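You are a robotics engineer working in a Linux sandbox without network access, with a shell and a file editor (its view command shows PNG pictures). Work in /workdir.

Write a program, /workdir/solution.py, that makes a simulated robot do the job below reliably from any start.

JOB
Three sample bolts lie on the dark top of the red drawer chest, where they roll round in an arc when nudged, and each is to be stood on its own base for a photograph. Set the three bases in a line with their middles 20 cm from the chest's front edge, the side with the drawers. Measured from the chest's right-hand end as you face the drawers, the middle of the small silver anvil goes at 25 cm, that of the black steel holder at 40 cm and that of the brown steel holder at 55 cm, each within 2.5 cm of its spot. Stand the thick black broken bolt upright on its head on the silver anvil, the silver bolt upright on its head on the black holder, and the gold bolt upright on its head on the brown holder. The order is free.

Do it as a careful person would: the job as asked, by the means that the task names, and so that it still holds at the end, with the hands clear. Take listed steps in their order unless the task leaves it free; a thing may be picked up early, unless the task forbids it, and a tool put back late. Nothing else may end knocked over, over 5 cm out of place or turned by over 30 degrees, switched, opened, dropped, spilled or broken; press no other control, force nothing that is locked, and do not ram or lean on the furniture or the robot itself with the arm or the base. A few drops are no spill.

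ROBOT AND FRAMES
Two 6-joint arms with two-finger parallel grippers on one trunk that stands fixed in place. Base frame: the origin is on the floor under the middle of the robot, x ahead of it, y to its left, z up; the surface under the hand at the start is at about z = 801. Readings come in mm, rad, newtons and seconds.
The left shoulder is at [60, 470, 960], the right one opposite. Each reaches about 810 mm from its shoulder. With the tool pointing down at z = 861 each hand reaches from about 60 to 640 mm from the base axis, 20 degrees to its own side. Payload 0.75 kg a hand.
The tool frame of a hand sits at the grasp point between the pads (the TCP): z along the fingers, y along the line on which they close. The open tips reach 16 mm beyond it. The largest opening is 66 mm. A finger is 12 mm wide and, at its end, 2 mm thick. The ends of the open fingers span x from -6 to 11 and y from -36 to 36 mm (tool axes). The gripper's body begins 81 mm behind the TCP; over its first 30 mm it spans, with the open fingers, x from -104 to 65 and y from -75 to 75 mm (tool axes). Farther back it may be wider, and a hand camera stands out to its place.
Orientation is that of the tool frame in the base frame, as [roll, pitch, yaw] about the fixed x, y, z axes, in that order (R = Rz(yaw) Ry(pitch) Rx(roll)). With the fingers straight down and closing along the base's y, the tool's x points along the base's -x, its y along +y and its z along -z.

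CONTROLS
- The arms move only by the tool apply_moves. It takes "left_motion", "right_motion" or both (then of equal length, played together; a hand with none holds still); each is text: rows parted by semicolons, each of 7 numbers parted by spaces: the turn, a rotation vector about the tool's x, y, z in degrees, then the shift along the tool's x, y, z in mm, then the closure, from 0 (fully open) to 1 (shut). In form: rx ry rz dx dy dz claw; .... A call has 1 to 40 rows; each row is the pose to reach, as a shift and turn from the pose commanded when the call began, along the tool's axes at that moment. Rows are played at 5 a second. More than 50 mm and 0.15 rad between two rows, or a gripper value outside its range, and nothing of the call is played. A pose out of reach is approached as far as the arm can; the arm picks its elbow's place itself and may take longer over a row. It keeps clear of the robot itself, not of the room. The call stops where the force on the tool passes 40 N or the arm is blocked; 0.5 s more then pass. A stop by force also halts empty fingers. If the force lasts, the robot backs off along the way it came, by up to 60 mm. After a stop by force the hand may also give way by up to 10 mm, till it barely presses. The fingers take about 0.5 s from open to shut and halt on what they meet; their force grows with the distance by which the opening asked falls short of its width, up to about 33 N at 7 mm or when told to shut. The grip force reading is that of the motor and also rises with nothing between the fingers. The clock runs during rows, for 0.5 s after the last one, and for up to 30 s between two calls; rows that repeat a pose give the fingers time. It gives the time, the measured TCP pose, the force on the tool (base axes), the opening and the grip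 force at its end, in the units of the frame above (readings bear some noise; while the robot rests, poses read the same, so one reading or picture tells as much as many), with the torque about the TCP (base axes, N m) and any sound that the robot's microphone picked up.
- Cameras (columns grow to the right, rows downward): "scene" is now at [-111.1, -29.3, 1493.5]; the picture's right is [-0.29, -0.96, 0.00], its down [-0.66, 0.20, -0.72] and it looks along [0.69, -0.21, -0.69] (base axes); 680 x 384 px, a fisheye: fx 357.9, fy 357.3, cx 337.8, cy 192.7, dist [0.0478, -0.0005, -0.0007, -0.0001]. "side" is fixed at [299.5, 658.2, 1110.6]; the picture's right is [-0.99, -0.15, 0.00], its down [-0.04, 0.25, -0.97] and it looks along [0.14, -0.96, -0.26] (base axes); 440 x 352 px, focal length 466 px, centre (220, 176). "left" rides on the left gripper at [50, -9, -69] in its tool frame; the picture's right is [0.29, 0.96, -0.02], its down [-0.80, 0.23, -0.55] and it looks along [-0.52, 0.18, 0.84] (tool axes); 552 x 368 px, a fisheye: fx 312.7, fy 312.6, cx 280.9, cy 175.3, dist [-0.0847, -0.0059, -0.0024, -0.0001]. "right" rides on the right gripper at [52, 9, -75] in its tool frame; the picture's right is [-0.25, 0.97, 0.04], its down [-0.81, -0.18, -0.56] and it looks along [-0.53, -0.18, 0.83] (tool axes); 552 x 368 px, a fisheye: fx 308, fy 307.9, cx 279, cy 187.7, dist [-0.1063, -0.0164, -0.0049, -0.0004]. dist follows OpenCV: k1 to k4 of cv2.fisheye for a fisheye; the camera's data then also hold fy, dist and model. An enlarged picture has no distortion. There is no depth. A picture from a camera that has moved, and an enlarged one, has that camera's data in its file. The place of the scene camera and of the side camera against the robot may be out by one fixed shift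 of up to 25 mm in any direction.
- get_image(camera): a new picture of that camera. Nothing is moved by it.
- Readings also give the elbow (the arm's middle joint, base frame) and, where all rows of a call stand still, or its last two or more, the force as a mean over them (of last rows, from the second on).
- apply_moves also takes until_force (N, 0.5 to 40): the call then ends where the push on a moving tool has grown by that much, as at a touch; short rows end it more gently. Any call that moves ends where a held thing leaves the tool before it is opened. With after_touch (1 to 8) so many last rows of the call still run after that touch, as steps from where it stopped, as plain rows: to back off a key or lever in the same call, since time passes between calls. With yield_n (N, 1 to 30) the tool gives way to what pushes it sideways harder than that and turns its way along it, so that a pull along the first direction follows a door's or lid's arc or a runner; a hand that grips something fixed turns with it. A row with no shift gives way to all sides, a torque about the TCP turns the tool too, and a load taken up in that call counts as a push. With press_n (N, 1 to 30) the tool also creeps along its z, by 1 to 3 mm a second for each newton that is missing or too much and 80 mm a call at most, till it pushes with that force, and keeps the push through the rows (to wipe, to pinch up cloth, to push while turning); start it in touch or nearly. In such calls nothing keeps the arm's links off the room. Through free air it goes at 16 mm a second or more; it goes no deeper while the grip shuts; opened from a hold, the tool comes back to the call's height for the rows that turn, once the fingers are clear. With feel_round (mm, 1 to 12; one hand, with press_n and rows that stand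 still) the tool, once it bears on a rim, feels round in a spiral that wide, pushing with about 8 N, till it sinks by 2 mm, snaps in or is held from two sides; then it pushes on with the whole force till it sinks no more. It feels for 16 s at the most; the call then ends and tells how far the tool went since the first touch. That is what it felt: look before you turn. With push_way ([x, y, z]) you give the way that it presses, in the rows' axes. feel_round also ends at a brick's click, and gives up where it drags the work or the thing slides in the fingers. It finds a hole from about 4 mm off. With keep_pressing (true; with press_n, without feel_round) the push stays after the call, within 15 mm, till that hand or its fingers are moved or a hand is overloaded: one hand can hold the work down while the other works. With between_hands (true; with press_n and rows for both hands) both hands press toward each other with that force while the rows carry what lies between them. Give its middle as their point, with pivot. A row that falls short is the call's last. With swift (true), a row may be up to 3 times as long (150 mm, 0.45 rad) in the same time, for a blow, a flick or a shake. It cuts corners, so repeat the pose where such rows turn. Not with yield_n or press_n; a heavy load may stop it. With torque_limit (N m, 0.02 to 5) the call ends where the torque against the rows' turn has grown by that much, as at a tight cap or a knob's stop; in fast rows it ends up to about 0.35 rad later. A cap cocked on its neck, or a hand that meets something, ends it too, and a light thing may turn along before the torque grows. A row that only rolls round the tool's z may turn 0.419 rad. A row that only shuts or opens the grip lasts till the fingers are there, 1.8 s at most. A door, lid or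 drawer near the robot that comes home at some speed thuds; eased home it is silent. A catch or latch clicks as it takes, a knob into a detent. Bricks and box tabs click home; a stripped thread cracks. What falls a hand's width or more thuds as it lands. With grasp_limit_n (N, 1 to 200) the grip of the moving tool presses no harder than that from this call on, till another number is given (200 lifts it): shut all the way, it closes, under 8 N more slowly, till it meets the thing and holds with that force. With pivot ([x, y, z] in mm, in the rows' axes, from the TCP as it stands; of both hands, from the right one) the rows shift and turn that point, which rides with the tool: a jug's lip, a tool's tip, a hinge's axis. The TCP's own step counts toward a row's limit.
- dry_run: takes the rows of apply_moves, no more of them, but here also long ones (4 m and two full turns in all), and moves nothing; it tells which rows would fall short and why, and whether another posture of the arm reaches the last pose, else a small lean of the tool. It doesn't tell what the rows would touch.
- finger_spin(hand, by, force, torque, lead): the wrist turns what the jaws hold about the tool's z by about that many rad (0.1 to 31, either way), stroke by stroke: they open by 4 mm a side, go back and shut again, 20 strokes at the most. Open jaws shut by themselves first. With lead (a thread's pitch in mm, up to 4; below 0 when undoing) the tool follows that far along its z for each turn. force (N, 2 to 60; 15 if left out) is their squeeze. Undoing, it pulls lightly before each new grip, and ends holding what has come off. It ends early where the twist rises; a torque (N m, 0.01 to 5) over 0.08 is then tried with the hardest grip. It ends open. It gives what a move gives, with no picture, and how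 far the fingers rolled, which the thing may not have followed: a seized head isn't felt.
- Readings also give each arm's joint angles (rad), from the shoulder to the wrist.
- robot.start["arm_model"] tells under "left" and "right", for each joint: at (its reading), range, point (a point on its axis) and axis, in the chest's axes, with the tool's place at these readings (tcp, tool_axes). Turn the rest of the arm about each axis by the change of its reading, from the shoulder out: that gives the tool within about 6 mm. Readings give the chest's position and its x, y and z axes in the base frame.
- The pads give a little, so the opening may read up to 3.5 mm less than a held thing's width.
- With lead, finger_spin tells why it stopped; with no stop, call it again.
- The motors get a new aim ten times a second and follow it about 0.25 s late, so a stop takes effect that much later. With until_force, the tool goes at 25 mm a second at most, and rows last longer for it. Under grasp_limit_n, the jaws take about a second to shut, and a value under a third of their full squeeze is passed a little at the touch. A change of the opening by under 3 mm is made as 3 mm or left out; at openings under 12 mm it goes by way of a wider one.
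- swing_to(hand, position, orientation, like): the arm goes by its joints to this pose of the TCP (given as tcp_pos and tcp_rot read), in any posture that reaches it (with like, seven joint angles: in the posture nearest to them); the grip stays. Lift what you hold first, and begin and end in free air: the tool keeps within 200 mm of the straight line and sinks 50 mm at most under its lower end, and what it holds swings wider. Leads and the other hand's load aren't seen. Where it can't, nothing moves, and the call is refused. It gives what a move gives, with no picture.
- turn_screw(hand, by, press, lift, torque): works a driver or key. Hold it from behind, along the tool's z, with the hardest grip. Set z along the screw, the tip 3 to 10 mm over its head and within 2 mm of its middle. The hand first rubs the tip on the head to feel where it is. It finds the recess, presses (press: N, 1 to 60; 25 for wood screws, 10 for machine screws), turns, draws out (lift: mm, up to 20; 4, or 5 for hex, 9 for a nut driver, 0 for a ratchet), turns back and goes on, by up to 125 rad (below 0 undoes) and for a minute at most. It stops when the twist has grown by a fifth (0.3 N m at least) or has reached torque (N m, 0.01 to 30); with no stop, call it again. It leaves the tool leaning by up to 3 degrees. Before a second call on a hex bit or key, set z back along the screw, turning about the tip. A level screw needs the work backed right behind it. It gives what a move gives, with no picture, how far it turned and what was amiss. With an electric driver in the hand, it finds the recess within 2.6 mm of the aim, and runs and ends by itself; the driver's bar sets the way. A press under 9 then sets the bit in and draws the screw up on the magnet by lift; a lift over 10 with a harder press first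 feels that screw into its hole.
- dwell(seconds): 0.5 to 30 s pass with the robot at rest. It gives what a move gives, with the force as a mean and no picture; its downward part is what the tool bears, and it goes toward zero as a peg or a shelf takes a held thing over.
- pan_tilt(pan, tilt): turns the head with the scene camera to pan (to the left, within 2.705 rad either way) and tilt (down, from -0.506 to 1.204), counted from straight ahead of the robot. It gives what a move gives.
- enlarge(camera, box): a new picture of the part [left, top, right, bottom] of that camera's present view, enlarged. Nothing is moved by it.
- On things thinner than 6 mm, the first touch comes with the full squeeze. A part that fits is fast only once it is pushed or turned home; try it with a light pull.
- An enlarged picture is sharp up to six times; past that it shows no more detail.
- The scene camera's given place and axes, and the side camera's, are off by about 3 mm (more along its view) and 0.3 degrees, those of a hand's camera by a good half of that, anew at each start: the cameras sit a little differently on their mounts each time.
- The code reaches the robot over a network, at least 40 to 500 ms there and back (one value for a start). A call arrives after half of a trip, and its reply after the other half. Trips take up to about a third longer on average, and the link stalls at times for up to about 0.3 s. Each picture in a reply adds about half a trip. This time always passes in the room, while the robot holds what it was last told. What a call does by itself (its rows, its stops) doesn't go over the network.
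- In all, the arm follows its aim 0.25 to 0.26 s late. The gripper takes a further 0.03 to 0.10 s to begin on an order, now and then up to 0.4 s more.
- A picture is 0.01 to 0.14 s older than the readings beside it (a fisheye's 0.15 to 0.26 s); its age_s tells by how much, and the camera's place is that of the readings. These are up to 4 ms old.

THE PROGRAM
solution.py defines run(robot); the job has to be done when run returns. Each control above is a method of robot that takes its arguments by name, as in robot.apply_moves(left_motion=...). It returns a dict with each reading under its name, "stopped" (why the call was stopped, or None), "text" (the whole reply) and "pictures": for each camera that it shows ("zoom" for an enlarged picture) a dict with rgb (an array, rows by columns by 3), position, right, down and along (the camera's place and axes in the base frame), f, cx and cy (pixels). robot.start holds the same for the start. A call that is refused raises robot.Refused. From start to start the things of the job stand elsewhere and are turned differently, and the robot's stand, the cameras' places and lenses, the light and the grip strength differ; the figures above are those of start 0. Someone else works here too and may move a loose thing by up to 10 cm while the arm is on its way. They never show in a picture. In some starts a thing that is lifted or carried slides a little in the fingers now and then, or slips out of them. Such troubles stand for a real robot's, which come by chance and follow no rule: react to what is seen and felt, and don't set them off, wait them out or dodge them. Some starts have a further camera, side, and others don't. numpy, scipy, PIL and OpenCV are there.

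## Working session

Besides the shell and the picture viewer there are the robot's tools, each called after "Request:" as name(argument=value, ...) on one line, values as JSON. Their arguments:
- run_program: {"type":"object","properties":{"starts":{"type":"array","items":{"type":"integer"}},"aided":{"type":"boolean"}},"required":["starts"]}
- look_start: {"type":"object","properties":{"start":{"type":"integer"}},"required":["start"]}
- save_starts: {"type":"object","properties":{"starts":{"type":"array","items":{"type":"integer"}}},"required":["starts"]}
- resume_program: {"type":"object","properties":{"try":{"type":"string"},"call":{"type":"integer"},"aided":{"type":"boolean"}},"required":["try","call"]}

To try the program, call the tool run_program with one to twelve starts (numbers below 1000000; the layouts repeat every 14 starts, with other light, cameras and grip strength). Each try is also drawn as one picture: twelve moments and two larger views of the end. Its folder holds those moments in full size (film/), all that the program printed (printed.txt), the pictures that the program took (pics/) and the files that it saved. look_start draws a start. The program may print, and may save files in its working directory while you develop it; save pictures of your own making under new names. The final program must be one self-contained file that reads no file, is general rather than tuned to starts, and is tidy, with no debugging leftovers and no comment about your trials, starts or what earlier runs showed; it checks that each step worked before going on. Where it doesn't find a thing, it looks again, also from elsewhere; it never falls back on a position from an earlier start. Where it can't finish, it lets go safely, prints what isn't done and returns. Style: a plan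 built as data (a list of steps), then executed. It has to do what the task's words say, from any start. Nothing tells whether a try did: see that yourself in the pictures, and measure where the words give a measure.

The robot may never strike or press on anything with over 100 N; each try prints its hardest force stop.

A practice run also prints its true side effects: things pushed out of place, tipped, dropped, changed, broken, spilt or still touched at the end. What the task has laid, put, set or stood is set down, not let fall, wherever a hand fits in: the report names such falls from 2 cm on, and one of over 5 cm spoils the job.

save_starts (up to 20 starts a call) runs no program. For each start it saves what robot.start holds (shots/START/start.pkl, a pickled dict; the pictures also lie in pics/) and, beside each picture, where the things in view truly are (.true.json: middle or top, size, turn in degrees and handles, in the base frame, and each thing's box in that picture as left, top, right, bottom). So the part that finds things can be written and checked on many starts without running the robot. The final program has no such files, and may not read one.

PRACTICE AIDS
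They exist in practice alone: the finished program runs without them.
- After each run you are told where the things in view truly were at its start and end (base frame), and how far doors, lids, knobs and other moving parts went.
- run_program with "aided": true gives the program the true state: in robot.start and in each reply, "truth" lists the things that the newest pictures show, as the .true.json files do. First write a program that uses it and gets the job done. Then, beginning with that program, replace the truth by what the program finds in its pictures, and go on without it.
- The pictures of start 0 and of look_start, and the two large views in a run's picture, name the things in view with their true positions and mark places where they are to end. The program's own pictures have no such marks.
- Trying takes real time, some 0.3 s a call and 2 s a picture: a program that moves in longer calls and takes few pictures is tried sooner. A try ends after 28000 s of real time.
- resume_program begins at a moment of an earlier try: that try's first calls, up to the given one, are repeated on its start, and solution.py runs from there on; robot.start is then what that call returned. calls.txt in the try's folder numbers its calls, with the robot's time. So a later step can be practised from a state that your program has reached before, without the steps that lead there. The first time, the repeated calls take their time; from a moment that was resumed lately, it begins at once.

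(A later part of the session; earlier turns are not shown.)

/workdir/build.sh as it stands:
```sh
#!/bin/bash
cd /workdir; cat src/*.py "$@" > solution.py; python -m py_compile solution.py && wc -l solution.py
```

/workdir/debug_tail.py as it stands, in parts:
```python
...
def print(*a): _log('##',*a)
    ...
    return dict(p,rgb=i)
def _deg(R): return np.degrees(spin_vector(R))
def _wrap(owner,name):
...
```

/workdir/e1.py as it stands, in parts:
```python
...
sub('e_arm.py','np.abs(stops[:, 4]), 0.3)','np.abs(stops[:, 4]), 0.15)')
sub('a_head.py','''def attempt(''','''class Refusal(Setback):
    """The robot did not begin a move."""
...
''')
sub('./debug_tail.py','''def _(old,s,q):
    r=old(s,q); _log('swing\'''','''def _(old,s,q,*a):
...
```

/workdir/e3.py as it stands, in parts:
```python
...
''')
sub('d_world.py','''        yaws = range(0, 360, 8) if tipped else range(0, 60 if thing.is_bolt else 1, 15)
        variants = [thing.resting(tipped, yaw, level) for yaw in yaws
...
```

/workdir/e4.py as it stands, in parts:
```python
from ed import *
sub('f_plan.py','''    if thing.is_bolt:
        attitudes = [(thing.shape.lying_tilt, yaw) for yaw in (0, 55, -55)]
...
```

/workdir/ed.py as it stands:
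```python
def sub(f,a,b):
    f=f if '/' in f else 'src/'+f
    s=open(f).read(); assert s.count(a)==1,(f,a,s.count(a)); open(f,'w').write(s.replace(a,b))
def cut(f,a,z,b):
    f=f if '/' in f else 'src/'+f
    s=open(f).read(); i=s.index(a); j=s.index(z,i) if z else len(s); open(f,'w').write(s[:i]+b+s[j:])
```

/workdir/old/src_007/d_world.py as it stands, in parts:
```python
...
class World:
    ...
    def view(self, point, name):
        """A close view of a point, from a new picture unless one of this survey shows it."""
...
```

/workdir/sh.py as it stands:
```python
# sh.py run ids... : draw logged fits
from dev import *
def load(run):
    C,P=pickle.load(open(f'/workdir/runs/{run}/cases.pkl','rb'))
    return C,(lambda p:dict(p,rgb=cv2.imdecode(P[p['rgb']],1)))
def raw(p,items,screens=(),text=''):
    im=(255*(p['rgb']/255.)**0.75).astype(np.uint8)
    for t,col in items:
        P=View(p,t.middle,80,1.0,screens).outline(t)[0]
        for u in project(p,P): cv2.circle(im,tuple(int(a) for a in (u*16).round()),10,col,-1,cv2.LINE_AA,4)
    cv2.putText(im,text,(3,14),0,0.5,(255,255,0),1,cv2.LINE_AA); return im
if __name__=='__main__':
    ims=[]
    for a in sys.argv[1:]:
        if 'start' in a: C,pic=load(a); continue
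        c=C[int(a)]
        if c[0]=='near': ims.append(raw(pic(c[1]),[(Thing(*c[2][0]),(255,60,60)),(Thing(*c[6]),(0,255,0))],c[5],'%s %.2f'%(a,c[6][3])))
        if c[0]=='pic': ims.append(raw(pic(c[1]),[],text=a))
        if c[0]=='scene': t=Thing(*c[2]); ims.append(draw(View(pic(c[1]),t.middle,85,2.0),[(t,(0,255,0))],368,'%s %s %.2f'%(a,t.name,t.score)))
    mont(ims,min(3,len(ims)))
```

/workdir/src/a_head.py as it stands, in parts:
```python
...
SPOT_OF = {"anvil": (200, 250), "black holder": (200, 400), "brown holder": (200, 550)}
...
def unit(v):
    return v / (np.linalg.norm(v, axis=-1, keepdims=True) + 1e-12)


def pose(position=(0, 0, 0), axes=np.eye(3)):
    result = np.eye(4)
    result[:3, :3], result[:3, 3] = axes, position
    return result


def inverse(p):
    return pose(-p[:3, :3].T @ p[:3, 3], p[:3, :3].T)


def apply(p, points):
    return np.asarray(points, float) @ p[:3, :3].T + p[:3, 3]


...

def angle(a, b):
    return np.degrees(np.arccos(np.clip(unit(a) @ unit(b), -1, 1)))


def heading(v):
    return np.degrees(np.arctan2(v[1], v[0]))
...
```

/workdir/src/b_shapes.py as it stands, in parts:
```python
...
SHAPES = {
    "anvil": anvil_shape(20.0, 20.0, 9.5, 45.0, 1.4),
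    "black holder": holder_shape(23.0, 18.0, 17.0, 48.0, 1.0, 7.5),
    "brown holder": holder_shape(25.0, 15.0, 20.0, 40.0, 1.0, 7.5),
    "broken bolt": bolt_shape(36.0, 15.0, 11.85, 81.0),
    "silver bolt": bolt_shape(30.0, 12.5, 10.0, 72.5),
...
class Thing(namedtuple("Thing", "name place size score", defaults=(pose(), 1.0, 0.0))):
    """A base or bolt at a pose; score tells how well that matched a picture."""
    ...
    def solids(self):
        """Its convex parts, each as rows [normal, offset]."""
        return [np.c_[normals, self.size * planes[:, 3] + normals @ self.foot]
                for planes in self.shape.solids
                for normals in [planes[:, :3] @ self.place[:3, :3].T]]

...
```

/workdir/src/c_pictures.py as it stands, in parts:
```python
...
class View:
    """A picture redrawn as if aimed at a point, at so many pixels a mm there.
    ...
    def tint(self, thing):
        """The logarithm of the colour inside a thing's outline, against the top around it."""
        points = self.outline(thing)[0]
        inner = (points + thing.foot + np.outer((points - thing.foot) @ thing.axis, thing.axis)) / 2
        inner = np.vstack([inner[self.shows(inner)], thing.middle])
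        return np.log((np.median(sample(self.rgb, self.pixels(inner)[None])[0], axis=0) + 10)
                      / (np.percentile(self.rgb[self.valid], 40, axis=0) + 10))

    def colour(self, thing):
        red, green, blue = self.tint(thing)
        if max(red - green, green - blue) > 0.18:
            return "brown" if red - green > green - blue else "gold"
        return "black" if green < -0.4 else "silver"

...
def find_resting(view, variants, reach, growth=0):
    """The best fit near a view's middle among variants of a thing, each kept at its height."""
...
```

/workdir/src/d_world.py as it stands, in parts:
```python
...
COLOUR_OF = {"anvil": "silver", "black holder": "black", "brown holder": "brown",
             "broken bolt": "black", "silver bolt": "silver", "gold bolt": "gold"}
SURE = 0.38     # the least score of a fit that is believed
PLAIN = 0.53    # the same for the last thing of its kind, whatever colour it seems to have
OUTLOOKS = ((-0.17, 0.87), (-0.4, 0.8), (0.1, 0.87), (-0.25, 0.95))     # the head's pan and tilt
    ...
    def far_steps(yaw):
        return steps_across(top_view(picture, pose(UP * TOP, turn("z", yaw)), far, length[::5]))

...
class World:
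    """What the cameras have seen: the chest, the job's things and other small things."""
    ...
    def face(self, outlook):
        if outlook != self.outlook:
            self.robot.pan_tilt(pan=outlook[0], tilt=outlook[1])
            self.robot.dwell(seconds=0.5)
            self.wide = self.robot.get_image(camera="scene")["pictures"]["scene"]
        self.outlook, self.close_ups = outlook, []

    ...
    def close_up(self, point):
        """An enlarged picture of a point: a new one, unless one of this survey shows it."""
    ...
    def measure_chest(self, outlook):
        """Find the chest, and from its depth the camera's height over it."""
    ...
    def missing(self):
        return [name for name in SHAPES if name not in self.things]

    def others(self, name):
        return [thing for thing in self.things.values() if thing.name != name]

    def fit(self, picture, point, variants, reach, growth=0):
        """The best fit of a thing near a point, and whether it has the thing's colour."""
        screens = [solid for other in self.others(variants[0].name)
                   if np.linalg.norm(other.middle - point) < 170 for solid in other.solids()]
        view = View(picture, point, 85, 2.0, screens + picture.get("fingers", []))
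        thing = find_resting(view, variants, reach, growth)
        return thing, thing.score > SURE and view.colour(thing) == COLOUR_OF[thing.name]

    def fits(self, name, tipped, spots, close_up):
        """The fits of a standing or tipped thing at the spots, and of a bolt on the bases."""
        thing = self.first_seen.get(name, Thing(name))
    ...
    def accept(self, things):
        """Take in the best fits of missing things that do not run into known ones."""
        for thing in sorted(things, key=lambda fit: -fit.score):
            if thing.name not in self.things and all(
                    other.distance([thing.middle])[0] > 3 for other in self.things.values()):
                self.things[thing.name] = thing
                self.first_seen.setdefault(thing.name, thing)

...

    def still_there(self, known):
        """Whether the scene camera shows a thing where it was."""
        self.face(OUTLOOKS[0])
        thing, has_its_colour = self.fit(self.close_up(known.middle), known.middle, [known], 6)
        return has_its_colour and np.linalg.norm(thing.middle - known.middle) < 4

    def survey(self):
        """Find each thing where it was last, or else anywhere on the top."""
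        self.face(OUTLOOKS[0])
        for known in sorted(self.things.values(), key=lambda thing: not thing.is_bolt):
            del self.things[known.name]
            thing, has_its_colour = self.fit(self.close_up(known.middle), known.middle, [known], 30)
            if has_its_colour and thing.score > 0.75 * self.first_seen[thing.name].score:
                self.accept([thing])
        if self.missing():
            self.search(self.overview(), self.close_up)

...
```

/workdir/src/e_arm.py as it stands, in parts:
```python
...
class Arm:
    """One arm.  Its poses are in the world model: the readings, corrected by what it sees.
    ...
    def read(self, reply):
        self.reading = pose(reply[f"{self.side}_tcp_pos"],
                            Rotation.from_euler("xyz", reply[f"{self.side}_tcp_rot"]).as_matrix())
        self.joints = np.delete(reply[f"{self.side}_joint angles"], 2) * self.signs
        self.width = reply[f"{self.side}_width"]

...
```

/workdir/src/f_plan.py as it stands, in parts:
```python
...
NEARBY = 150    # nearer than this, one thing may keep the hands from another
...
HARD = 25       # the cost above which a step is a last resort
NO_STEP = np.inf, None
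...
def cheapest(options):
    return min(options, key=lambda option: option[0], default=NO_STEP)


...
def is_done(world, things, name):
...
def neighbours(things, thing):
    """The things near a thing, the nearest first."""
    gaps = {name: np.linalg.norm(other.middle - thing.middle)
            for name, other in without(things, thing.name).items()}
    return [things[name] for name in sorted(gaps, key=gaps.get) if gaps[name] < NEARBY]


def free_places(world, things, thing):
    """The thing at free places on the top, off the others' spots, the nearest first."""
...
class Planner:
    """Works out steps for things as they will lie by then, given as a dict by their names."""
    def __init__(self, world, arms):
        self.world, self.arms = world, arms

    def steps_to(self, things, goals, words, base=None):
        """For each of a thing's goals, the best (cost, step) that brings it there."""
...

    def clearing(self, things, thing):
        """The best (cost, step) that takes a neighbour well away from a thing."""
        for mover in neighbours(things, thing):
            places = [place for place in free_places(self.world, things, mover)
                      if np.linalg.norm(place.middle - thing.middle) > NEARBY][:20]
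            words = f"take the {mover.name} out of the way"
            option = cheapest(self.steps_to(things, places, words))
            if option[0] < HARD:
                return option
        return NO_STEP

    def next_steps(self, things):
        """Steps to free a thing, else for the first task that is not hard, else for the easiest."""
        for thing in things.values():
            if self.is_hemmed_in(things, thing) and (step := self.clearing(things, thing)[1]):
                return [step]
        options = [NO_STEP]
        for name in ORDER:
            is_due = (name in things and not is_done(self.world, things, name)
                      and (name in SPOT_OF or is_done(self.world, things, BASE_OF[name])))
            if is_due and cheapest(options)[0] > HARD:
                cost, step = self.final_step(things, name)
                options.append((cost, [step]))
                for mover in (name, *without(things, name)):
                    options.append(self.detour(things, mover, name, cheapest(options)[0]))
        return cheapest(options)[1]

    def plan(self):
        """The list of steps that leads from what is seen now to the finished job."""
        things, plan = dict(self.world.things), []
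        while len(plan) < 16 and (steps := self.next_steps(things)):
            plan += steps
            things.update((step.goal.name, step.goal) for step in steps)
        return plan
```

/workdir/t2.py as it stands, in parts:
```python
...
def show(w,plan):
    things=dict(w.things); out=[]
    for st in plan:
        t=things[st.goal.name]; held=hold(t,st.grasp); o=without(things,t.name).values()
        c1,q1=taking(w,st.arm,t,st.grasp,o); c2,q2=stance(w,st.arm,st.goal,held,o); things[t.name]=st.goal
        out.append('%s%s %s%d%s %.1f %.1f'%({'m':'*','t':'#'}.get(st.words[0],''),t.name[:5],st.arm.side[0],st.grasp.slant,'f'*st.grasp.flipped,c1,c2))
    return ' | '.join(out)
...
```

```bash
cd /workdir && W=150 ./lg 022_start40 0 9999 '##' | grep -v "take the brown\|set the brown"; grep -c "## .* the brown holder o" runs/022_start40/log.txt; grep -B4 -A9 "## the left arm stopped" runs/022_start40/log.txt | tail -16 | tr -s ' ' | cut -c1-200; echo; W=200 ./lg 022_start40 601 660 'fit#|glide|##' | tail -22
```

```text
601.0 ## the gold bolt is not where the plan expects it
601.0 ## take the gold bolt out of the way
658.0 ## the left hand does not get to the gold bolt
664.7 ## take the gold bolt out of the way
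1517.1 ## the left arm stopped: stopped in row 4 (left hand): the held thing left the tool; the commanded pose is now the measured one
1710.5 ## the left arm stopped: stopped in row 4 (left hand): the held thing left the tool; the commanded pose is now the measured one
1897.3 ## the left arm stopped: stopped (left hand): the held thing left the tool; the commanded pose is now the measured one
2525.2 ## the left arm stopped: stopped (left hand): the held thing left the tool; the commanded pose is now the measured one
2784.8 ## the left arm stopped: stopped (left hand): the held thing left the tool; the commanded pose is now the measured one
2966.0 ## the silver bolt is not where the plan expects it
3043.6 ## the silver bolt is not where the plan expects it
4808.4 ## the left arm stopped: stopped in row 4 (left hand): the held thing left the tool; the commanded pose is now the measured one
5017.0 ## the left arm stopped: stopped (left hand): the held thing left the tool; the commanded pose is now the measured one
5024.1 ## Not done: the anvil does not stand on its spot; the black holder does not stand on its spot; the brown holder does not stand on its spot; th
93
4815.4 scene#5080 brown holder quick 0.08 False [144 222 0]
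--
5014.7 fit#5286 held brown holder reach 13 score 0.78 d [-2.2 -1. 0. ] rot [0.1 0. 0.8]
5014.7 load at 29.4 [ 0.6 -1.9 -0.6] slant 45.0 side -0.1 w 37.2
5015.8 swing l [478.5 61.6 886.5] [-0.63, 0.57, 1.57, -0.89, 0.48, 1.22] miss [ 0.1 1.7 -2.9] lead [ 0 -62 -13 -12 3 4]
5017.0 !! call 4057 swing_to stopped (left hand): the held thing left the tool; the commanded pose is now the measured one ['stopped (left hand): the held thing left the tool; the commanded pose is no
5017.0 ## the left arm stopped: stopped (left hand): the held thing left the tool; the commanded pose is now the measured one
5018.2 grip 0.0 0.0 25.3 moved [ 1.2 -3.2 0.2]
5020.4 glide l by [ 0. 0. 60.] miss [ 1.1 -2.2 -17.8] [ 1.5 1.2 -1.1] z 949.1 lead [ 2 -51 19 -9 -16 -7] F [-0.5, 0.0, -9.8]
5021.6 glide l by [-1.1 2.2 17.8] miss [ 1.3 -1.6 6.1] [-0.5 -0.3 -0. ] z 973.0 lead [ 2 -47 30 -11 -22 -1] F [15.8, -9.2, -3.0]
5022.9 swing l [377.5 282.6 999.7] [-0.35, -0.11, 1.99, -0.36, 0.97, 0.5] miss [-3.5 -0.7 -2. ] lead [ 3 -33 3 8 7 -10]
5024.1 swing l [ 286.1 482.8 1026.5] [0.08, -0.38, 2.09, -0.0, 1.43, 0.08] miss [-1. -0.4 2. ] lead [ 4 -23 2 8 7 -11]
5024.1 scene#5298 brown holder quick 0.07 False [ 45 672 0]
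5024.1 scene#5299 brown holder quick 0.11 False [119 101 0]
5024.1 scene#5300 brown holder quick 0.10 False [119 101 0]
5024.1 scene#5301 brown holder quick 0.07 False [152 214 0]

601.0 ## the gold bolt is not where the plan expects it
601.0 ## take the gold bolt out of the way
645.3 fit#134 sight gold bolt reach 48 score 0.52 d [-4.7 -7.3 -7.9] rot [3.9 5.7 -2.7]
647.8 glide l by [25.2 -48.2 -12.8] miss [-0.3 0.5 -0.5] [-0.1 0. 0.1] z 889.5 lead [-2 -4 -11 -4 0 -2] F [-6.2, 10.1, 3.3]
648.8 fit#139 sight gold bolt reach 20 score 0.47 d [-1.4 3.6 -1.1] rot [2.1 0.9 0.3]
650.5 glide l by [13.1 -19.8 -8.2] miss [0.2 0.1 -0.6] [0. 0.1 0.1] z 879.8 lead [-2 -6 -10 0 0 1] F [-5.4, 11.5, 3.0]
651.5 fit#144 sight gold bolt reach 12 score 0.45 d [-0.7 2.5 -3.5] rot [-0.7 -0.3 -0.7]
652.7 glide l by [-0.9 2.5 -3.2] miss [-0.3 -2.1 1.8] [-0.4 -0.1 0.1] z 882.2 lead [5 -6 6 10 -9 -6] F [0.8, -4.1, 6.0]
653.7 glide l by [0.3 2.1 -1.8] miss [0.1 0.4 -0.9] [0.3 -0. -0.1] z 879.5 lead [4 -7 6 8 -4 -9] F [0.5, -1.7, 4.1]
654.7 fit#150 sight gold bolt reach 12 score 0.50 d [-3. 4.6 -1.1] rot [-0.3 -0.2 -0.5]
656.0 glide l by [-3. 4.3 -0.3] miss [-0.4 2.7 -5.8] [0.5 0.4 0.2] z 874.6 lead [2 -30 0 8 -6 -8] F [5.1, -10.8, -5.4]
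656.9 glide l by [0.4 -2.7 5.8] miss [0.6 -0.1 -2.5] [0.1 -0. -0.] z 877.8 lead [-3 -37 -8 7 -1 1] F [-1.1, 4.3, -7.9]
658.0 fit#156 sight gold bolt reach 12 score 0.48 d [4.7 -6.7 -2.2] rot [2.2 1.8 -1.4]
658.0 ## the left hand does not get to the gold bolt
```

```bash
cd /workdir && cat > t31.py <<'EOF'
from sh import *
import os,collections
R=collections.defaultdict(list)
for run in sorted(os.listdir('runs')):
    if not ('010'<=run[:3]<='020') or not os.path.exists(f'runs/{run}/cases.pkl'): continue
    C,pic=load(run); n=0
    cs=[c for c in C if c[0]=='scene' and c[2][0] in SPOT_OF and c[3] and c[2][3]>0.55 and c[2][1][2,2]>0.9]
    for name in SPOT_OF:
        mine=[c for c in cs if c[2][0]==name]
        for c in mine[:1]+mine[len(mine)//2:len(mine)//2+1]+mine[-1:]:
            t=Thing(*c[2]); v=View(pic(c[1]),t.middle,85,2.0); a=v.tint(t); ca=v.colour(t)
            v.screens=Thing('silver bolt',pose(t.top)).solids(); b=v.tint(t); cb=v.colour(t)
            R[name].append((run,c is mine[0],a,b,ca,cb))
f=lambda x:np.array([x[0]-x[1],x[1]-x[2],x[1]])
for name,r in R.items():
    A=np.array([f(x[2]) for x in r if x[1]]); B=np.array([f(x[3]) for x in r])
    print(name,len(r),'\n plain first',A.min(0),A.max(0),'\n phantom all',B.min(0),B.max(0),collections.Counter((x[4],x[5]) for x in r))
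EOF
timeout 560 python t31.py
```

```text
anvil 66 
 plain first [-0.01 -0.02 -0.03] [0.01 0.01 0.26] 
 phantom all [-0.01 -0.03 -0.23] [0.01 0.01 0.21] Counter({('silver', 'silver'): 66})
black holder 66 
 plain first [-0.01 -0.07 -1.09] [ 0.04 -0.03 -0.83] 
 phantom all [-0.02 -0.09 -1.16] [ 0.05 -0.02 -0.89] Counter({('black', 'black'): 47, ('silver', 'black'): 19})
brown holder 66 
 plain first [ 0.49 -0.02 -1.44] [ 0.68  0.21 -0.92] 
 phantom all [ 0.58  0.   -1.56] [ 0.79  0.37 -1.17] Counter({('gold', 'brown'): 37, ('brown', 'brown'): 29})
```

```bash
cd /workdir && cat > e5.py <<'EOF'
from ed import *
sub('d_world.py','''        thing = find_resting(view, variants, reach, growth)
        return thing, thing.score > SURE and view.colour(thing) == COLOUR_OF[thing.name]
''','''        thing = find_resting(view, variants, reach, growth)
        if thing.upright and not thing.is_bolt:     # a bolt on it must not count for its colour
            view.screens += Thing("silver bolt", pose(thing.top)).solids()
        return thing, thing.score > SURE and view.colour(thing) == COLOUR_OF[thing.name]
''')
cut('d_world.py','    def still_there(self','        if self.missing():\n            self.search','''    def seen_again(self, known, reach):
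        """A thing as the scene camera shows it within reach of where it was, or None."""
        thing, has_its_colour = self.fit(self.close_up(known.middle), known.middle, [known], reach)
        return thing if has_its_colour or thing.score > PLAIN else None

    def still_there(self, known):
        self.face(OUTLOOKS[0])
        thing = self.seen_again(known, 6)
        return thing is not None and np.linalg.norm(thing.middle - known.middle) < 4

    def survey(self):
        """Find each thing where it was last, or else anywhere on the top."""
        self.face(OUTLOOKS[0])
        for known in sorted(self.things.values(), key=lambda thing: not thing.is_bolt):
            del self.things[known.name]
            thing = self.seen_again(known, 30)
            if thing and thing.score > 0.75 * self.first_seen[thing.name].score:
                self.accept([thing])
''')
sub('d_world.py','''# the same for the last thing of its kind, whatever colour it seems to have''',
 '''# the same, whatever its colour, where it can be no other thing''')
sub('f_plan.py','''    def clearing(self, things, thing):
        """The best (cost, step) that takes a neighbour well away from a thing."""
        for mover in neighbours(things, thing):
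            places = [place for place in free_places(self.world, things, mover)
                      if np.linalg.norm(place.middle - thing.middle) > NEARBY][:20]
            words = f"take the {mover.name} out of the way"
            option = cheapest(self.steps_to(things, places, words))
            if option[0] < HARD:
                return option
        return NO_STEP
''','''    def clearing(self, things, thing):
        """A step that takes a neighbour well away from a thing, unless that was planned before."""
        for mover in neighbours(things, thing):
            if (mover.name, thing.name) in self.cleared:
                continue
            places = [place for place in free_places(self.world, things, mover)
                      if np.linalg.norm(place.middle - thing.middle) > NEARBY][:20]
            words = f"take the {mover.name} out of the way"
            cost, step = cheapest(self.steps_to(things, places, words))
            if cost < HARD:
                self.cleared.add((mover.name, thing.name))
                return step
        return None
''')
sub('f_plan.py','(step := self.clearing(things, thing)[1])','(step := self.clearing(things, thing))')
sub('f_plan.py','''        self.world, self.arms = world, arms
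''','''        self.world, self.arms, self.cleared = world, arms, set()
''')
cut('f_plan.py','    def plan(self):',None,'''    def progress(self, things):
        return sum(is_done(self.world, things, name) for name in SHAPES)

    def plan(self):
        """The list of steps that leads from what is seen now as near to the goal as may be."""
        things, plan = dict(self.world.things), []
        stages = [(self.progress(things), plan)]
        while len(plan) < 16 and (steps := self.next_steps(things)):
            things.update((step.goal.name, step.goal) for step in steps)
            plan = plan + steps
            stages.append((self.progress(things), plan))
        return max(stages, key=lambda stage: stage[0])[1]
''')
EOF
python e5.py; awk 'length>100{print FILENAME":"FNR": "length": "$0}' src/*.py; ./build.sh debug_tail.py
cat > t32.py <<'EOF'
from sh import *
import os,collections
R=collections.defaultdict(list); wrong=[]
for run in sorted(os.listdir('runs')):
    if not ('010'<=run[:3]<='020') or not os.path.exists(f'runs/{run}/cases.pkl'): continue
    C,pic=load(run)
    for i,c in enumerate(C):
        if c[0]=='scene' and c[4] is not None:
            if c[3] and c[2][3]>0.52: R[c[2][0]].append([c[4][0]-c[4][1],c[4][1]-c[4][2],c[4][1],c[2][3]])
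for n,r in R.items(): r=np.array(r); print(n,len(r),r.min(0),r.max(0))
EOF
python t32.py; ls runs/021_start38/pics | head -20; cat t2.py | head -30
```

```text
1649 solution.py
anvil 197 [-0.01 -0.02 -0.06  0.52] [0.02 0.01 0.32 0.68]
black holder 259 [-0.02 -0.08 -1.15  0.56] [ 0.05 -0.02 -0.72  0.74]
brown holder 247 [ 0.41 -0.02 -1.47  0.58] [ 0.79  0.34 -0.64  0.77]
broken bolt 236 [-0.01 -0.08 -1.37  0.54] [ 0.05 -0.01 -0.64  0.74]
silver bolt 222 [-0.08 -0.12 -0.17  0.52] [-0.01 -0.02  0.55  0.71]
gold bolt 201 [ 0.13  0.49 -0.41  0.52] [0.28 0.94 0.39 0.69]
442_scene.json
442_scene.png
443_zoom.json
443_zoom.png
444_zoom.json
444_zoom.png
445_zoom.json
445_zoom.png
446_zoom.json
446_zoom.png
447_zoom.json
447_zoom.png
448_zoom.json
448_zoom.png
449_zoom.json
449_zoom.png
453_scene.json
453_scene.png
454_zoom.json
454_zoom.png
from dev import *
W=pickle.load(open('worlds.pkl','rb')); r=FakeCam(0)
def show(w,plan):
    things=dict(w.things); out=[]
    for st in plan:
        t=things[st.goal.name]; held=hold(t,st.grasp); o=without(things,t.name).values()
        c1,q1=taking(w,st.arm,t,st.grasp,o); c2,q2=stance(w,st.arm,st.goal,held,o); things[t.name]=st.goal
        out.append('%s%s %s%d%s %.1f %.1f'%({'m':'*','t':'#'}.get(st.words[0],''),t.name[:5],st.arm.side[0],st.grasp.slant,'f'*st.grasp.flipped,c1,c2))
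    return ' | '.join(out)
if __name__=='__main__':
  for s,(c,t,cl) in W.items():
    w=World(r); w.chest=c; w.clutter=cl; w.things={a[0]:Thing(*a) for a in t}; arms=[Arm(r,w,h) for h in('left','right')]
    t0=time.time(); plan=Planner(w,arms).plan(); print(s,'%.1f'%(time.time()-t0),show(w,plan),flush=True)
```

```bash
cd /workdir && cat runs/021_start38/pics/443_zoom.json | head -c 600; echo; cat > t33.py <<'EOF'
from t2 import *
import json
class Replay:
    def __init__(s,run):
        s.f=iter(sorted(glob.glob(f'runs/{run}/pics/*.png'),key=lambda f:int(f.split('/')[-1].split('_')[0])))
    def pan_tilt(s,**k): pass
    dwell=pan_tilt
    def get_image(s,**k):
        f=next(s.f); p=json.load(open(f[:-3]+'json')); p['rgb']=cv2.imread(f)[...,::-1].copy(); return {'pictures':{f.split('_')[-1][:-4]:p}}
    enlarge=get_image
for run in ('021_start38','022_start40'):
    w=World(Replay(run)); w.measure_chest(OUTLOOKS[0]); w.survey()
    for t in w.things.values(): print(t.name,'%.2f %.2f'%(t.score,t.size),apply(inverse(w.chest),t.foot).round(),t.axis)
    print(show(w,Planner(w,[Arm(r,w,h) for h in('left','right')]).plan()))
EOF
python t33.py
```

```text
{"position": [-114.9, -15.7, 1483.4], "right": [-0.168, -0.9858, 0.0], "down": [-0.7521, 0.1282, -0.6464], "along": [0.6372, -0.1086, -0.763], "f": 550.4, "cx": 340.2, "cy": 341.7, "age_s": 0.178}
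brown holder 0.60 1.01 [200. 548.   0.] [0. 0. 1.]
black holder 0.53 1.01 [201. 402.   0.] [0. 0. 1.]
silver bolt 0.66 1.00 [200. 402.  49.] [0. 0. 1.]
broken bolt 0.61 1.00 [ 98. 100.  19.] [ 0.99  0.12 -0.09]
gold bolt 0.60 1.00 [198. 548.  41.] [0. 0. 1.]
anvil 0.64 0.92 [217. 398.  26.] [ 0.92 -0.08 -0.38]

brown holder 0.59 0.97 [205. 548.   0.] [0. 0. 1.]
black holder 0.49 0.96 [202. 401.   0.] [0. 0. 1.]
silver bolt 0.67 1.00 [201. 401.  46.] [0. 0. 1.]
gold bolt 0.64 1.00 [204. 548.  39.] [0. 0. 1.]
broken bolt 0.62 1.00 [ 98. 100.  19.] [ 1.    0.01 -0.09]
anvil 0.53 0.95 [132. 224.  20.] [ 1.   -0.01  0.  ]
anvil r15 0.1 1.3 | broke r20 0.0 0.5
```

```bash
cd /workdir && cat > e6.py <<'EOF'
from ed import *
sub('d_world.py','''        screens = [solid for other in self.others(variants[0].name)
''','''        margin = [0, 0, 0, 0 if variants[0].upright else 2]     # keeps the others' edges out
        screens = [solid + margin for other in self.others(variants[0].name)
''')
EOF
python e6.py; python t33.py; timeout 400 python t2.py | cut -c1-200
```

```text
brown holder 0.60 1.01 [200. 548.   0.] [0. 0. 1.]
black holder 0.53 1.01 [201. 402.   0.] [0. 0. 1.]
silver bolt 0.66 1.00 [200. 402.  49.] [0. 0. 1.]
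broken bolt 0.61 1.00 [ 98. 100.  19.] [ 0.99  0.12 -0.09]
gold bolt 0.60 1.00 [198. 548.  41.] [0. 0. 1.]
anvil 0.60 0.97 [214. 264.  26.] [ 0.05 -0.92 -0.38]
anvil r10 4.2 2.2 | broke r20 0.1 0.5
brown holder 0.59 0.97 [205. 548.   0.] [0. 0. 1.]
black holder 0.49 0.96 [202. 401.   0.] [0. 0. 1.]
silver bolt 0.67 1.00 [201. 401.  46.] [0. 0. 1.]
gold bolt 0.64 1.00 [204. 548.  39.] [0. 0. 1.]
broken bolt 0.62 1.00 [ 98. 100.  19.] [ 1.    0.01 -0.09]
anvil 0.53 0.95 [132. 224.  20.] [ 1.   -0.01  0.  ]
anvil r15 0.1 1.3 | broke r20 0.0 0.5
0 2.2 black r60 0.1 0.0 | brown l50 0.5 0.7 | gold  l15 0.1 2.3 | silve r15 0.1 1.9 | anvil r50 1.3 1.6 | broke r20 0.0 0.4
1 6.2 black r60 0.1 0.0 | brown l50 1.9 2.4 | gold  l15 2.2 2.3 | silve r15 0.1 2.0 | anvil r70 0.0 0.0 | broke r15 0.0 0.3
2 1.5 black r50 0.9 0.9 | brown l70 0.0 0.0 | gold  l15 0.1 2.3 | silve r15 0.1 2.0 | anvil r70 0.0 0.0 | broke r15 0.0 0.4
3 14.9 black r70 0.0 0.0 | *brown l60 1.2 0.6 | brown r60 0.0 0.3 | gold  l15 3.5 2.4 | silve r15 0.1 2.1 | anvil r70 0.0 0.0 | broke r20 0.0 0.7
4 9.9 black r60 0.5 0.0 | brown l50 10.7 3.1 | *gold  l-10 0.2 0.1 | gold  l15 0.4 2.3 | silve r15 0.1 2.0 | anvil r50 2.1 1.6 | broke r20 0.0 0.4
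5 5.0 black r60 0.0 0.0 | brown l45 2.9 1.0 | gold  l15 0.6 2.3 | silve r15 0.1 1.9 | anvil r60 1.9 0.5 | broke r20 0.0 0.5
6 1.2 black r60 0.7 0.1 | brown l60 0.0 0.4 | gold  l15 0.3 2.3 | silve r15 0.1 1.9 | anvil r70 0.0 0.0 | broke r20 0.0 0.6
7 6.8 *black l50 2.8 0.3 | black r60 0.0 0.0 | brown l60 0.0 0.0 | gold  l15 0.2 2.3 | silve r15 0.3 1.9 | anvil r70 0.0 0.0 | broke r15 0.0 0.3
8 2.2 black r60 0.0 0.1 | brown l60 0.0 0.0 | gold  l15 0.1 2.2 | silve r15 0.1 1.9 | anvil r45 2.0 1.3 | broke r20 0.0 0.6
9 2.1 black r50 3.1 0.5 | brown l60 0.3 0.0 | gold  l15 0.1 2.3 | silve r15 0.6 2.0 | anvil r70 0.0 0.0 | broke r20 0.1 0.3
10 8.9 black r45 11.7 1.4 | brown l60 0.0 0.1 | gold  l15 0.1 2.3 | silve r15 0.0 2.0 | anvil r70 0.0 0.0 | broke r15 0.0 0.3
11 7.8 black r45 6.8 1.4 | brown l50 0.6 0.7 | gold  l15 0.8 2.3 | silve r15 0.1 2.0 | anvil r70 0.0 0.0 | broke r20 0.0 0.3
12 2.3 black r60 0.5 0.0 | brown l45 1.4 1.4 | gold  l15 0.1 2.2 | silve r15 0.1 1.9 | anvil r50 1.2 1.5 | broke r20 0.0 0.3
13 5.7 black r45 2.7 1.6 | brown l50 1.2 0.8 | gold  l15 0.6 2.3 | silve r15 0.1 2.0 | anvil r70 0.0 0.0 | broke r20 0.0 0.6
17 18.0 black r70 0.0 0.0 | *brown l60 4.5 0.0 | brown r60 0.0 0.5 | *gold  l-10 0.4 0.2 | gold  l15 0.6 2.4 | silve r15 0.1 2.0 | anvil r70 0.0 0.0 | broke r20 0.0 0.7
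```

```bash
cd /workdir && cat > t34.py <<'EOF'
exec(open('t33.py').read().split("for run in (")[0])
import os
for run in sorted(os.listdir('runs')):
    if run[:3] not in('010','011','013','014','015'): continue
    w=World(Replay(run)); w.measure_chest(OUTLOOKS[0]); w.survey()
    old=[c for c in pickle.load(open(f'runs/{run}/cases.pkl','rb'))[0] if c[0]=='survey'][0][4]
    print(run,w.missing(),'dmax %.1f'%max(np.linalg.norm(w.things[t[0]].middle-Thing(*t).middle) for t in old),'min score %.2f'%min(t.score for t in w.things.values()),flush=True)
EOF
timeout 570 python t34.py; ./build.sh debug_tail.py
```

```text
1650 solution.pyTraceback (most recent call last):
  File "/workdir/t34.py", line 5, in <module>
    w=World(Replay(run)); w.measure_chest(OUTLOOKS[0]); w.survey()
                          ~~~~~~~~~~~~~~~^^^^^^^^^^^^^
  File "src", line 596, in measure_chest
  File "src", line 582, in overview
  File "src", line 578, in enlarged
KeyError: 'zoom'
```

```bash
cd /workdir && ls runs | tr '\n' ' '; ls runs/010_*/pics | head -14; ls runs/013_start108/pics | head -14; df -h /workdir | tail -1
```

```text
002_start0 003_start0 003_start1 003_start3 004_start10 004_start11 004_start12 004_start13 004_start17 004_start2 004_start4 004_start5 004_start6 004_start7 004_start8 004_start9 005_start0 006_start0 006_start1 007_start0 008_start0 008_start1 008_start2 008_start3 009_start2 009_start3 009_start4 009_start5 010_start10 010_start11 010_start4 010_start7 011_start20 011_start22 011_start23 011_start26 011_start27 011_start31 013_start108 013_start109 013_start113 013_start22 013_start32 013_start33 014_start34 014_start35 015_start36 015_start37 016_start37 017_start37 018_start37 019_start37 020_start38 020_start40 021_start38 022_start40 runs/010_start10/pics:
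000_left.json
000_left.png
000_right.json
000_right.png
000_scene.json
000_scene.png
000_side.json
000_side.png
006_scene.json
006_scene.png
007_zoom.json
007_zoom.png
008_zoom.json
000_left.json
000_left.png
000_right.json
000_right.png
000_scene.json
000_scene.png
000_side.json
000_side.png
006_scene.json
006_scene.png
007_zoom.json
007_zoom.png
008_zoom.json
008_zoom.png
/dev/vda        252G  6.6G   75G   9% /
```

```bash
cd /workdir && sed -i "s|sorted(glob.glob(f'runs/{run}/pics/\*.png'),|sorted([f for f in glob.glob(f'runs/{run}/pics/*.png') if '/000_' not in f],|" t33.py && timeout 570 python t34.py
```

```text
010_start10 [] dmax 0.1 min score 0.62
010_start11 [] dmax 0.1 min score 0.53
010_start4 [] dmax 0.1 min score 0.50
010_start7 [] dmax 0.1 min score 0.62
011_start20 [] dmax 0.1 min score 0.60
011_start22 [] dmax 0.1 min score 0.63
011_start23 [] dmax 0.1 min score 0.62
011_start26 [] dmax 0.1 min score 0.52
011_start27 [] dmax 0.1 min score 0.57
011_start31 [] dmax 0.1 min score 0.55
013_start108 [] dmax 0.1 min score 0.59
013_start109 [] dmax 0.1 min score 0.56
013_start113 [] dmax 0.1 min score 0.56
013_start22 [] dmax 0.1 min score 0.65
013_start32 [] dmax 0.1 min score 0.59
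013_start33 [] dmax 0.1 min score 0.62
014_start34 [] dmax 0.1 min score 0.62
014_start35 [] dmax 0.1 min score 0.60
015_start36 [] dmax 0.1 min score 0.58
015_start37 [] dmax 0.1 min score 0.54
```

Request:
resume_program(try="020_start38", call=398)

```text
start 38: the program ran to its end; ended at 587 s after 130 calls; force stops 0; side effects: none; picture: runs/023_start38/film.png
truly, at the start (base frame, mm): threaded bolt holder middle [592.0, 34.0, 824.0], turned -104.0 degrees; fixture chest top top [413.0, 399.0, 799.0], turned -84.0 degrees; m-twenty hex bolt middle [428.0, -224.0, 812.0], turned -84.0 degrees; small spare anvil middle [564.0, -303.0, 821.0], turned -56.0 degrees; broken bolt middle [474.0, -400.0, 815.0], turned -84.0 degrees; threaded bolt holder middle [473.0, 122.0, 820.0], turned 87.0 degrees; m-twenty hex bolt middle [401.0, 196.0, 812.0], turned -84.0 degrees; impact record sheet middle [381.0, 596.0, 800.0], its own corners [[282.0, 444.0, 800.0], [492.0, 452.0, 799.0], [480.0, 749.0, 800.0], [270.0, 740.0, 800.0]], 100% lying open; m-twelve wedges drawer middle [328.0, 616.0, 680.0], slid to 0.0 (shut 0.0, open 240.0); m-sixteen washer middle [640.0, -238.0, 801.0], turned -82.0 degrees; m-twenty wedges drawer middle [396.0, -282.0, 680.0], slid to 31.4 (shut 0.0, open 240.0); wedge test plate middle [402.0, -287.0, 654.0], turned -84.0 degrees; wedge test plate middle [383.0, -170.0, 653.0], turned -84.0 degrees; wedge test plate middle [410.0, -398.0, 656.0], turned -84.0 degrees; wiping rag middle [334.0, 1042.0, 803.0], its own corners [[232.0, 1144.0, 803.0], [249.0, 928.0, 803.0], [429.0, 941.0, 803.0], [411.0, 1157.0, 803.0]], 100% lying open; cloth tray middle [332.0, 1044.0, 809.0], turned -84.0 degrees
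truly, at the end (base frame, mm): threaded bolt holder middle [500.0, -93.0, 824.0], turned -115.0 degrees; fixture chest top top [413.0, 399.0, 799.0], turned -84.0 degrees; m-twenty hex bolt middle [500.0, -94.0, 884.0], turned -50.0 degrees; small spare anvil middle [518.0, -244.0, 821.0], turned 131.0 degrees; broken bolt middle [520.0, -244.0, 886.0], turned -60.0 degrees; threaded bolt holder middle [481.0, 52.0, 820.0], turned 93.0 degrees; m-twenty hex bolt middle [481.0, 51.0, 877.0], turned -130.0 degrees; impact record sheet middle [381.0, 596.0, 800.0], its own corners [[282.0, 444.0, 800.0], [492.0, 452.0, 799.0], [480.0, 749.0, 800.0], [270.0, 740.0, 800.0]], 100% lying open; m-twelve wedges drawer middle [328.0, 616.0, 680.0], slid to 0.0 (shut 0.0, open 240.0); wedge test plate middle [410.0, -398.0, 656.0], turned -84.0 degrees; m-twenty wedges drawer middle [396.0, -282.0, 680.0], slid to 31.4 (shut 0.0, open 240.0); wedge test plate middle [402.0, -287.0, 654.0], turned -84.0 degrees
truly, parts that move: m-twelve wedges drawer slides from 0 (shut) to 240 (open) mm: 0 at the start, 0 to 0 on the way, 0 at the end; m-twenty wedges drawer slides from 0 (shut) to 240 (open) mm: 31.4 at the start, 31.4 to 31.4 on the way, 31.4 at the end; m-sixteen wedges drawer slides from 0 (shut) to 240 (open) mm: 0 at the start, 0 to 0 on the way, 0 at the end; m-twenty holders drawer slides from 0 (shut) to 240 (open) mm: 0 at the start, 0 to 0 on the way, 0 at the end; m-sixteen holders drawer slides from 0 (shut) to 240 (open) mm: 0 at the start, 0 to 0 on the way, 0 at the end; m-sixteen washers drawer slides from 0 (shut) to 240 (open) mm: 0 at the start, 0 to 0 on the way, 0 at the end; m-twenty washers drawer slides from 0 (shut) to 240 (open) mm: 0 at the start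, 0 to 0 on the way, 0 at the end
calls 130 t 585 real 282 Done: each bolt stands on its base.
```

```bash
cd /workdir && cp -r src old/src_023 && ./build.sh && python - <<'EOF'
import ast,re,collections
s=open('solution.py').read(); t=ast.parse(s)
cnt=collections.Counter(re.findall(r'[A-Za-z_]\w*',s))
for n in ast.walk(t):
    if isinstance(n,(ast.FunctionDef,ast.ClassDef)) and cnt[n.name]<2: print('unused def',n.name)
    if isinstance(n,ast.Name) and isinstance(n.ctx,ast.Store) and cnt[n.id]<2: print('unused name',n.id)
    if isinstance(n,ast.alias) and cnt[n.name.split('.')[-1]]<2: print('unused import',n.name)
loads={n.attr for n in ast.walk(t) if isinstance(n,ast.Attribute) and isinstance(n.ctx,ast.Load)}
print('attrs never read',{n.attr for n in ast.walk(t) if isinstance(n,ast.Attribute) and isinstance(n.ctx,ast.Store)}-loads)
for f in ast.walk(t):
    if isinstance(f,ast.FunctionDef):
        used={n.id for n in ast.walk(f) if isinstance(n,ast.Name) and isinstance(n.ctx,ast.Load)}
        st={n.id for n in ast.walk(f) if isinstance(n,ast.Name) and isinstance(n.ctx,ast.Store)}|{a.arg for a in f.args.args}
        if st-used-{'_','self'}: print(f.name,st-used-{'_','self'})
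EOF
grep -nEi "truth|open\(|pickle|debug|trial|\bstarts\b|TODO|test" solution.py; grep -n "print(" solution.py; md5sum solution.py
```

```text
1554 solution.py
unused def angle
unused import numpy
attrs never read set()
75:    """The shortest turn that takes direction a to direction b."""
546:        yaw = max(yaw + offsets, key=lambda trial: (far_steps(trial) ** 2).sum())
737:    leave of the latest one.
1007:        """Make the model of the arm agree with the sightings, and wholly with the latest."""
37:        print(setback)
1444:    print(step.words)
1554:    print("Not done: " + "; ".join(undone) if undone else "Done: each bolt stands on its base.")
b337711ad19c8a6680731297b283a3b7  solution.py
```

```bash
cd /workdir && python - <<'EOF'
from ed import *
sub('a_head.py','''def angle(a, b):
    return np.degrees(np.arccos(np.clip(unit(a) @ unit(b), -1, 1)))


''','')
sub('./debug_tail.py','def _deg(R)','def angle(a,b): return np.degrees(np.arccos(np.clip(unit(a) @ unit(b), -1, 1)))\ndef _deg(R)')
sub('d_world.py','lambda trial: (far_steps(trial)','lambda guess: (far_steps(guess)')
EOF
./build.sh; md5sum solution.py
```

```text
1550 solution.py
c9ec8c98cc849a318cba3a317202230c  solution.py
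```

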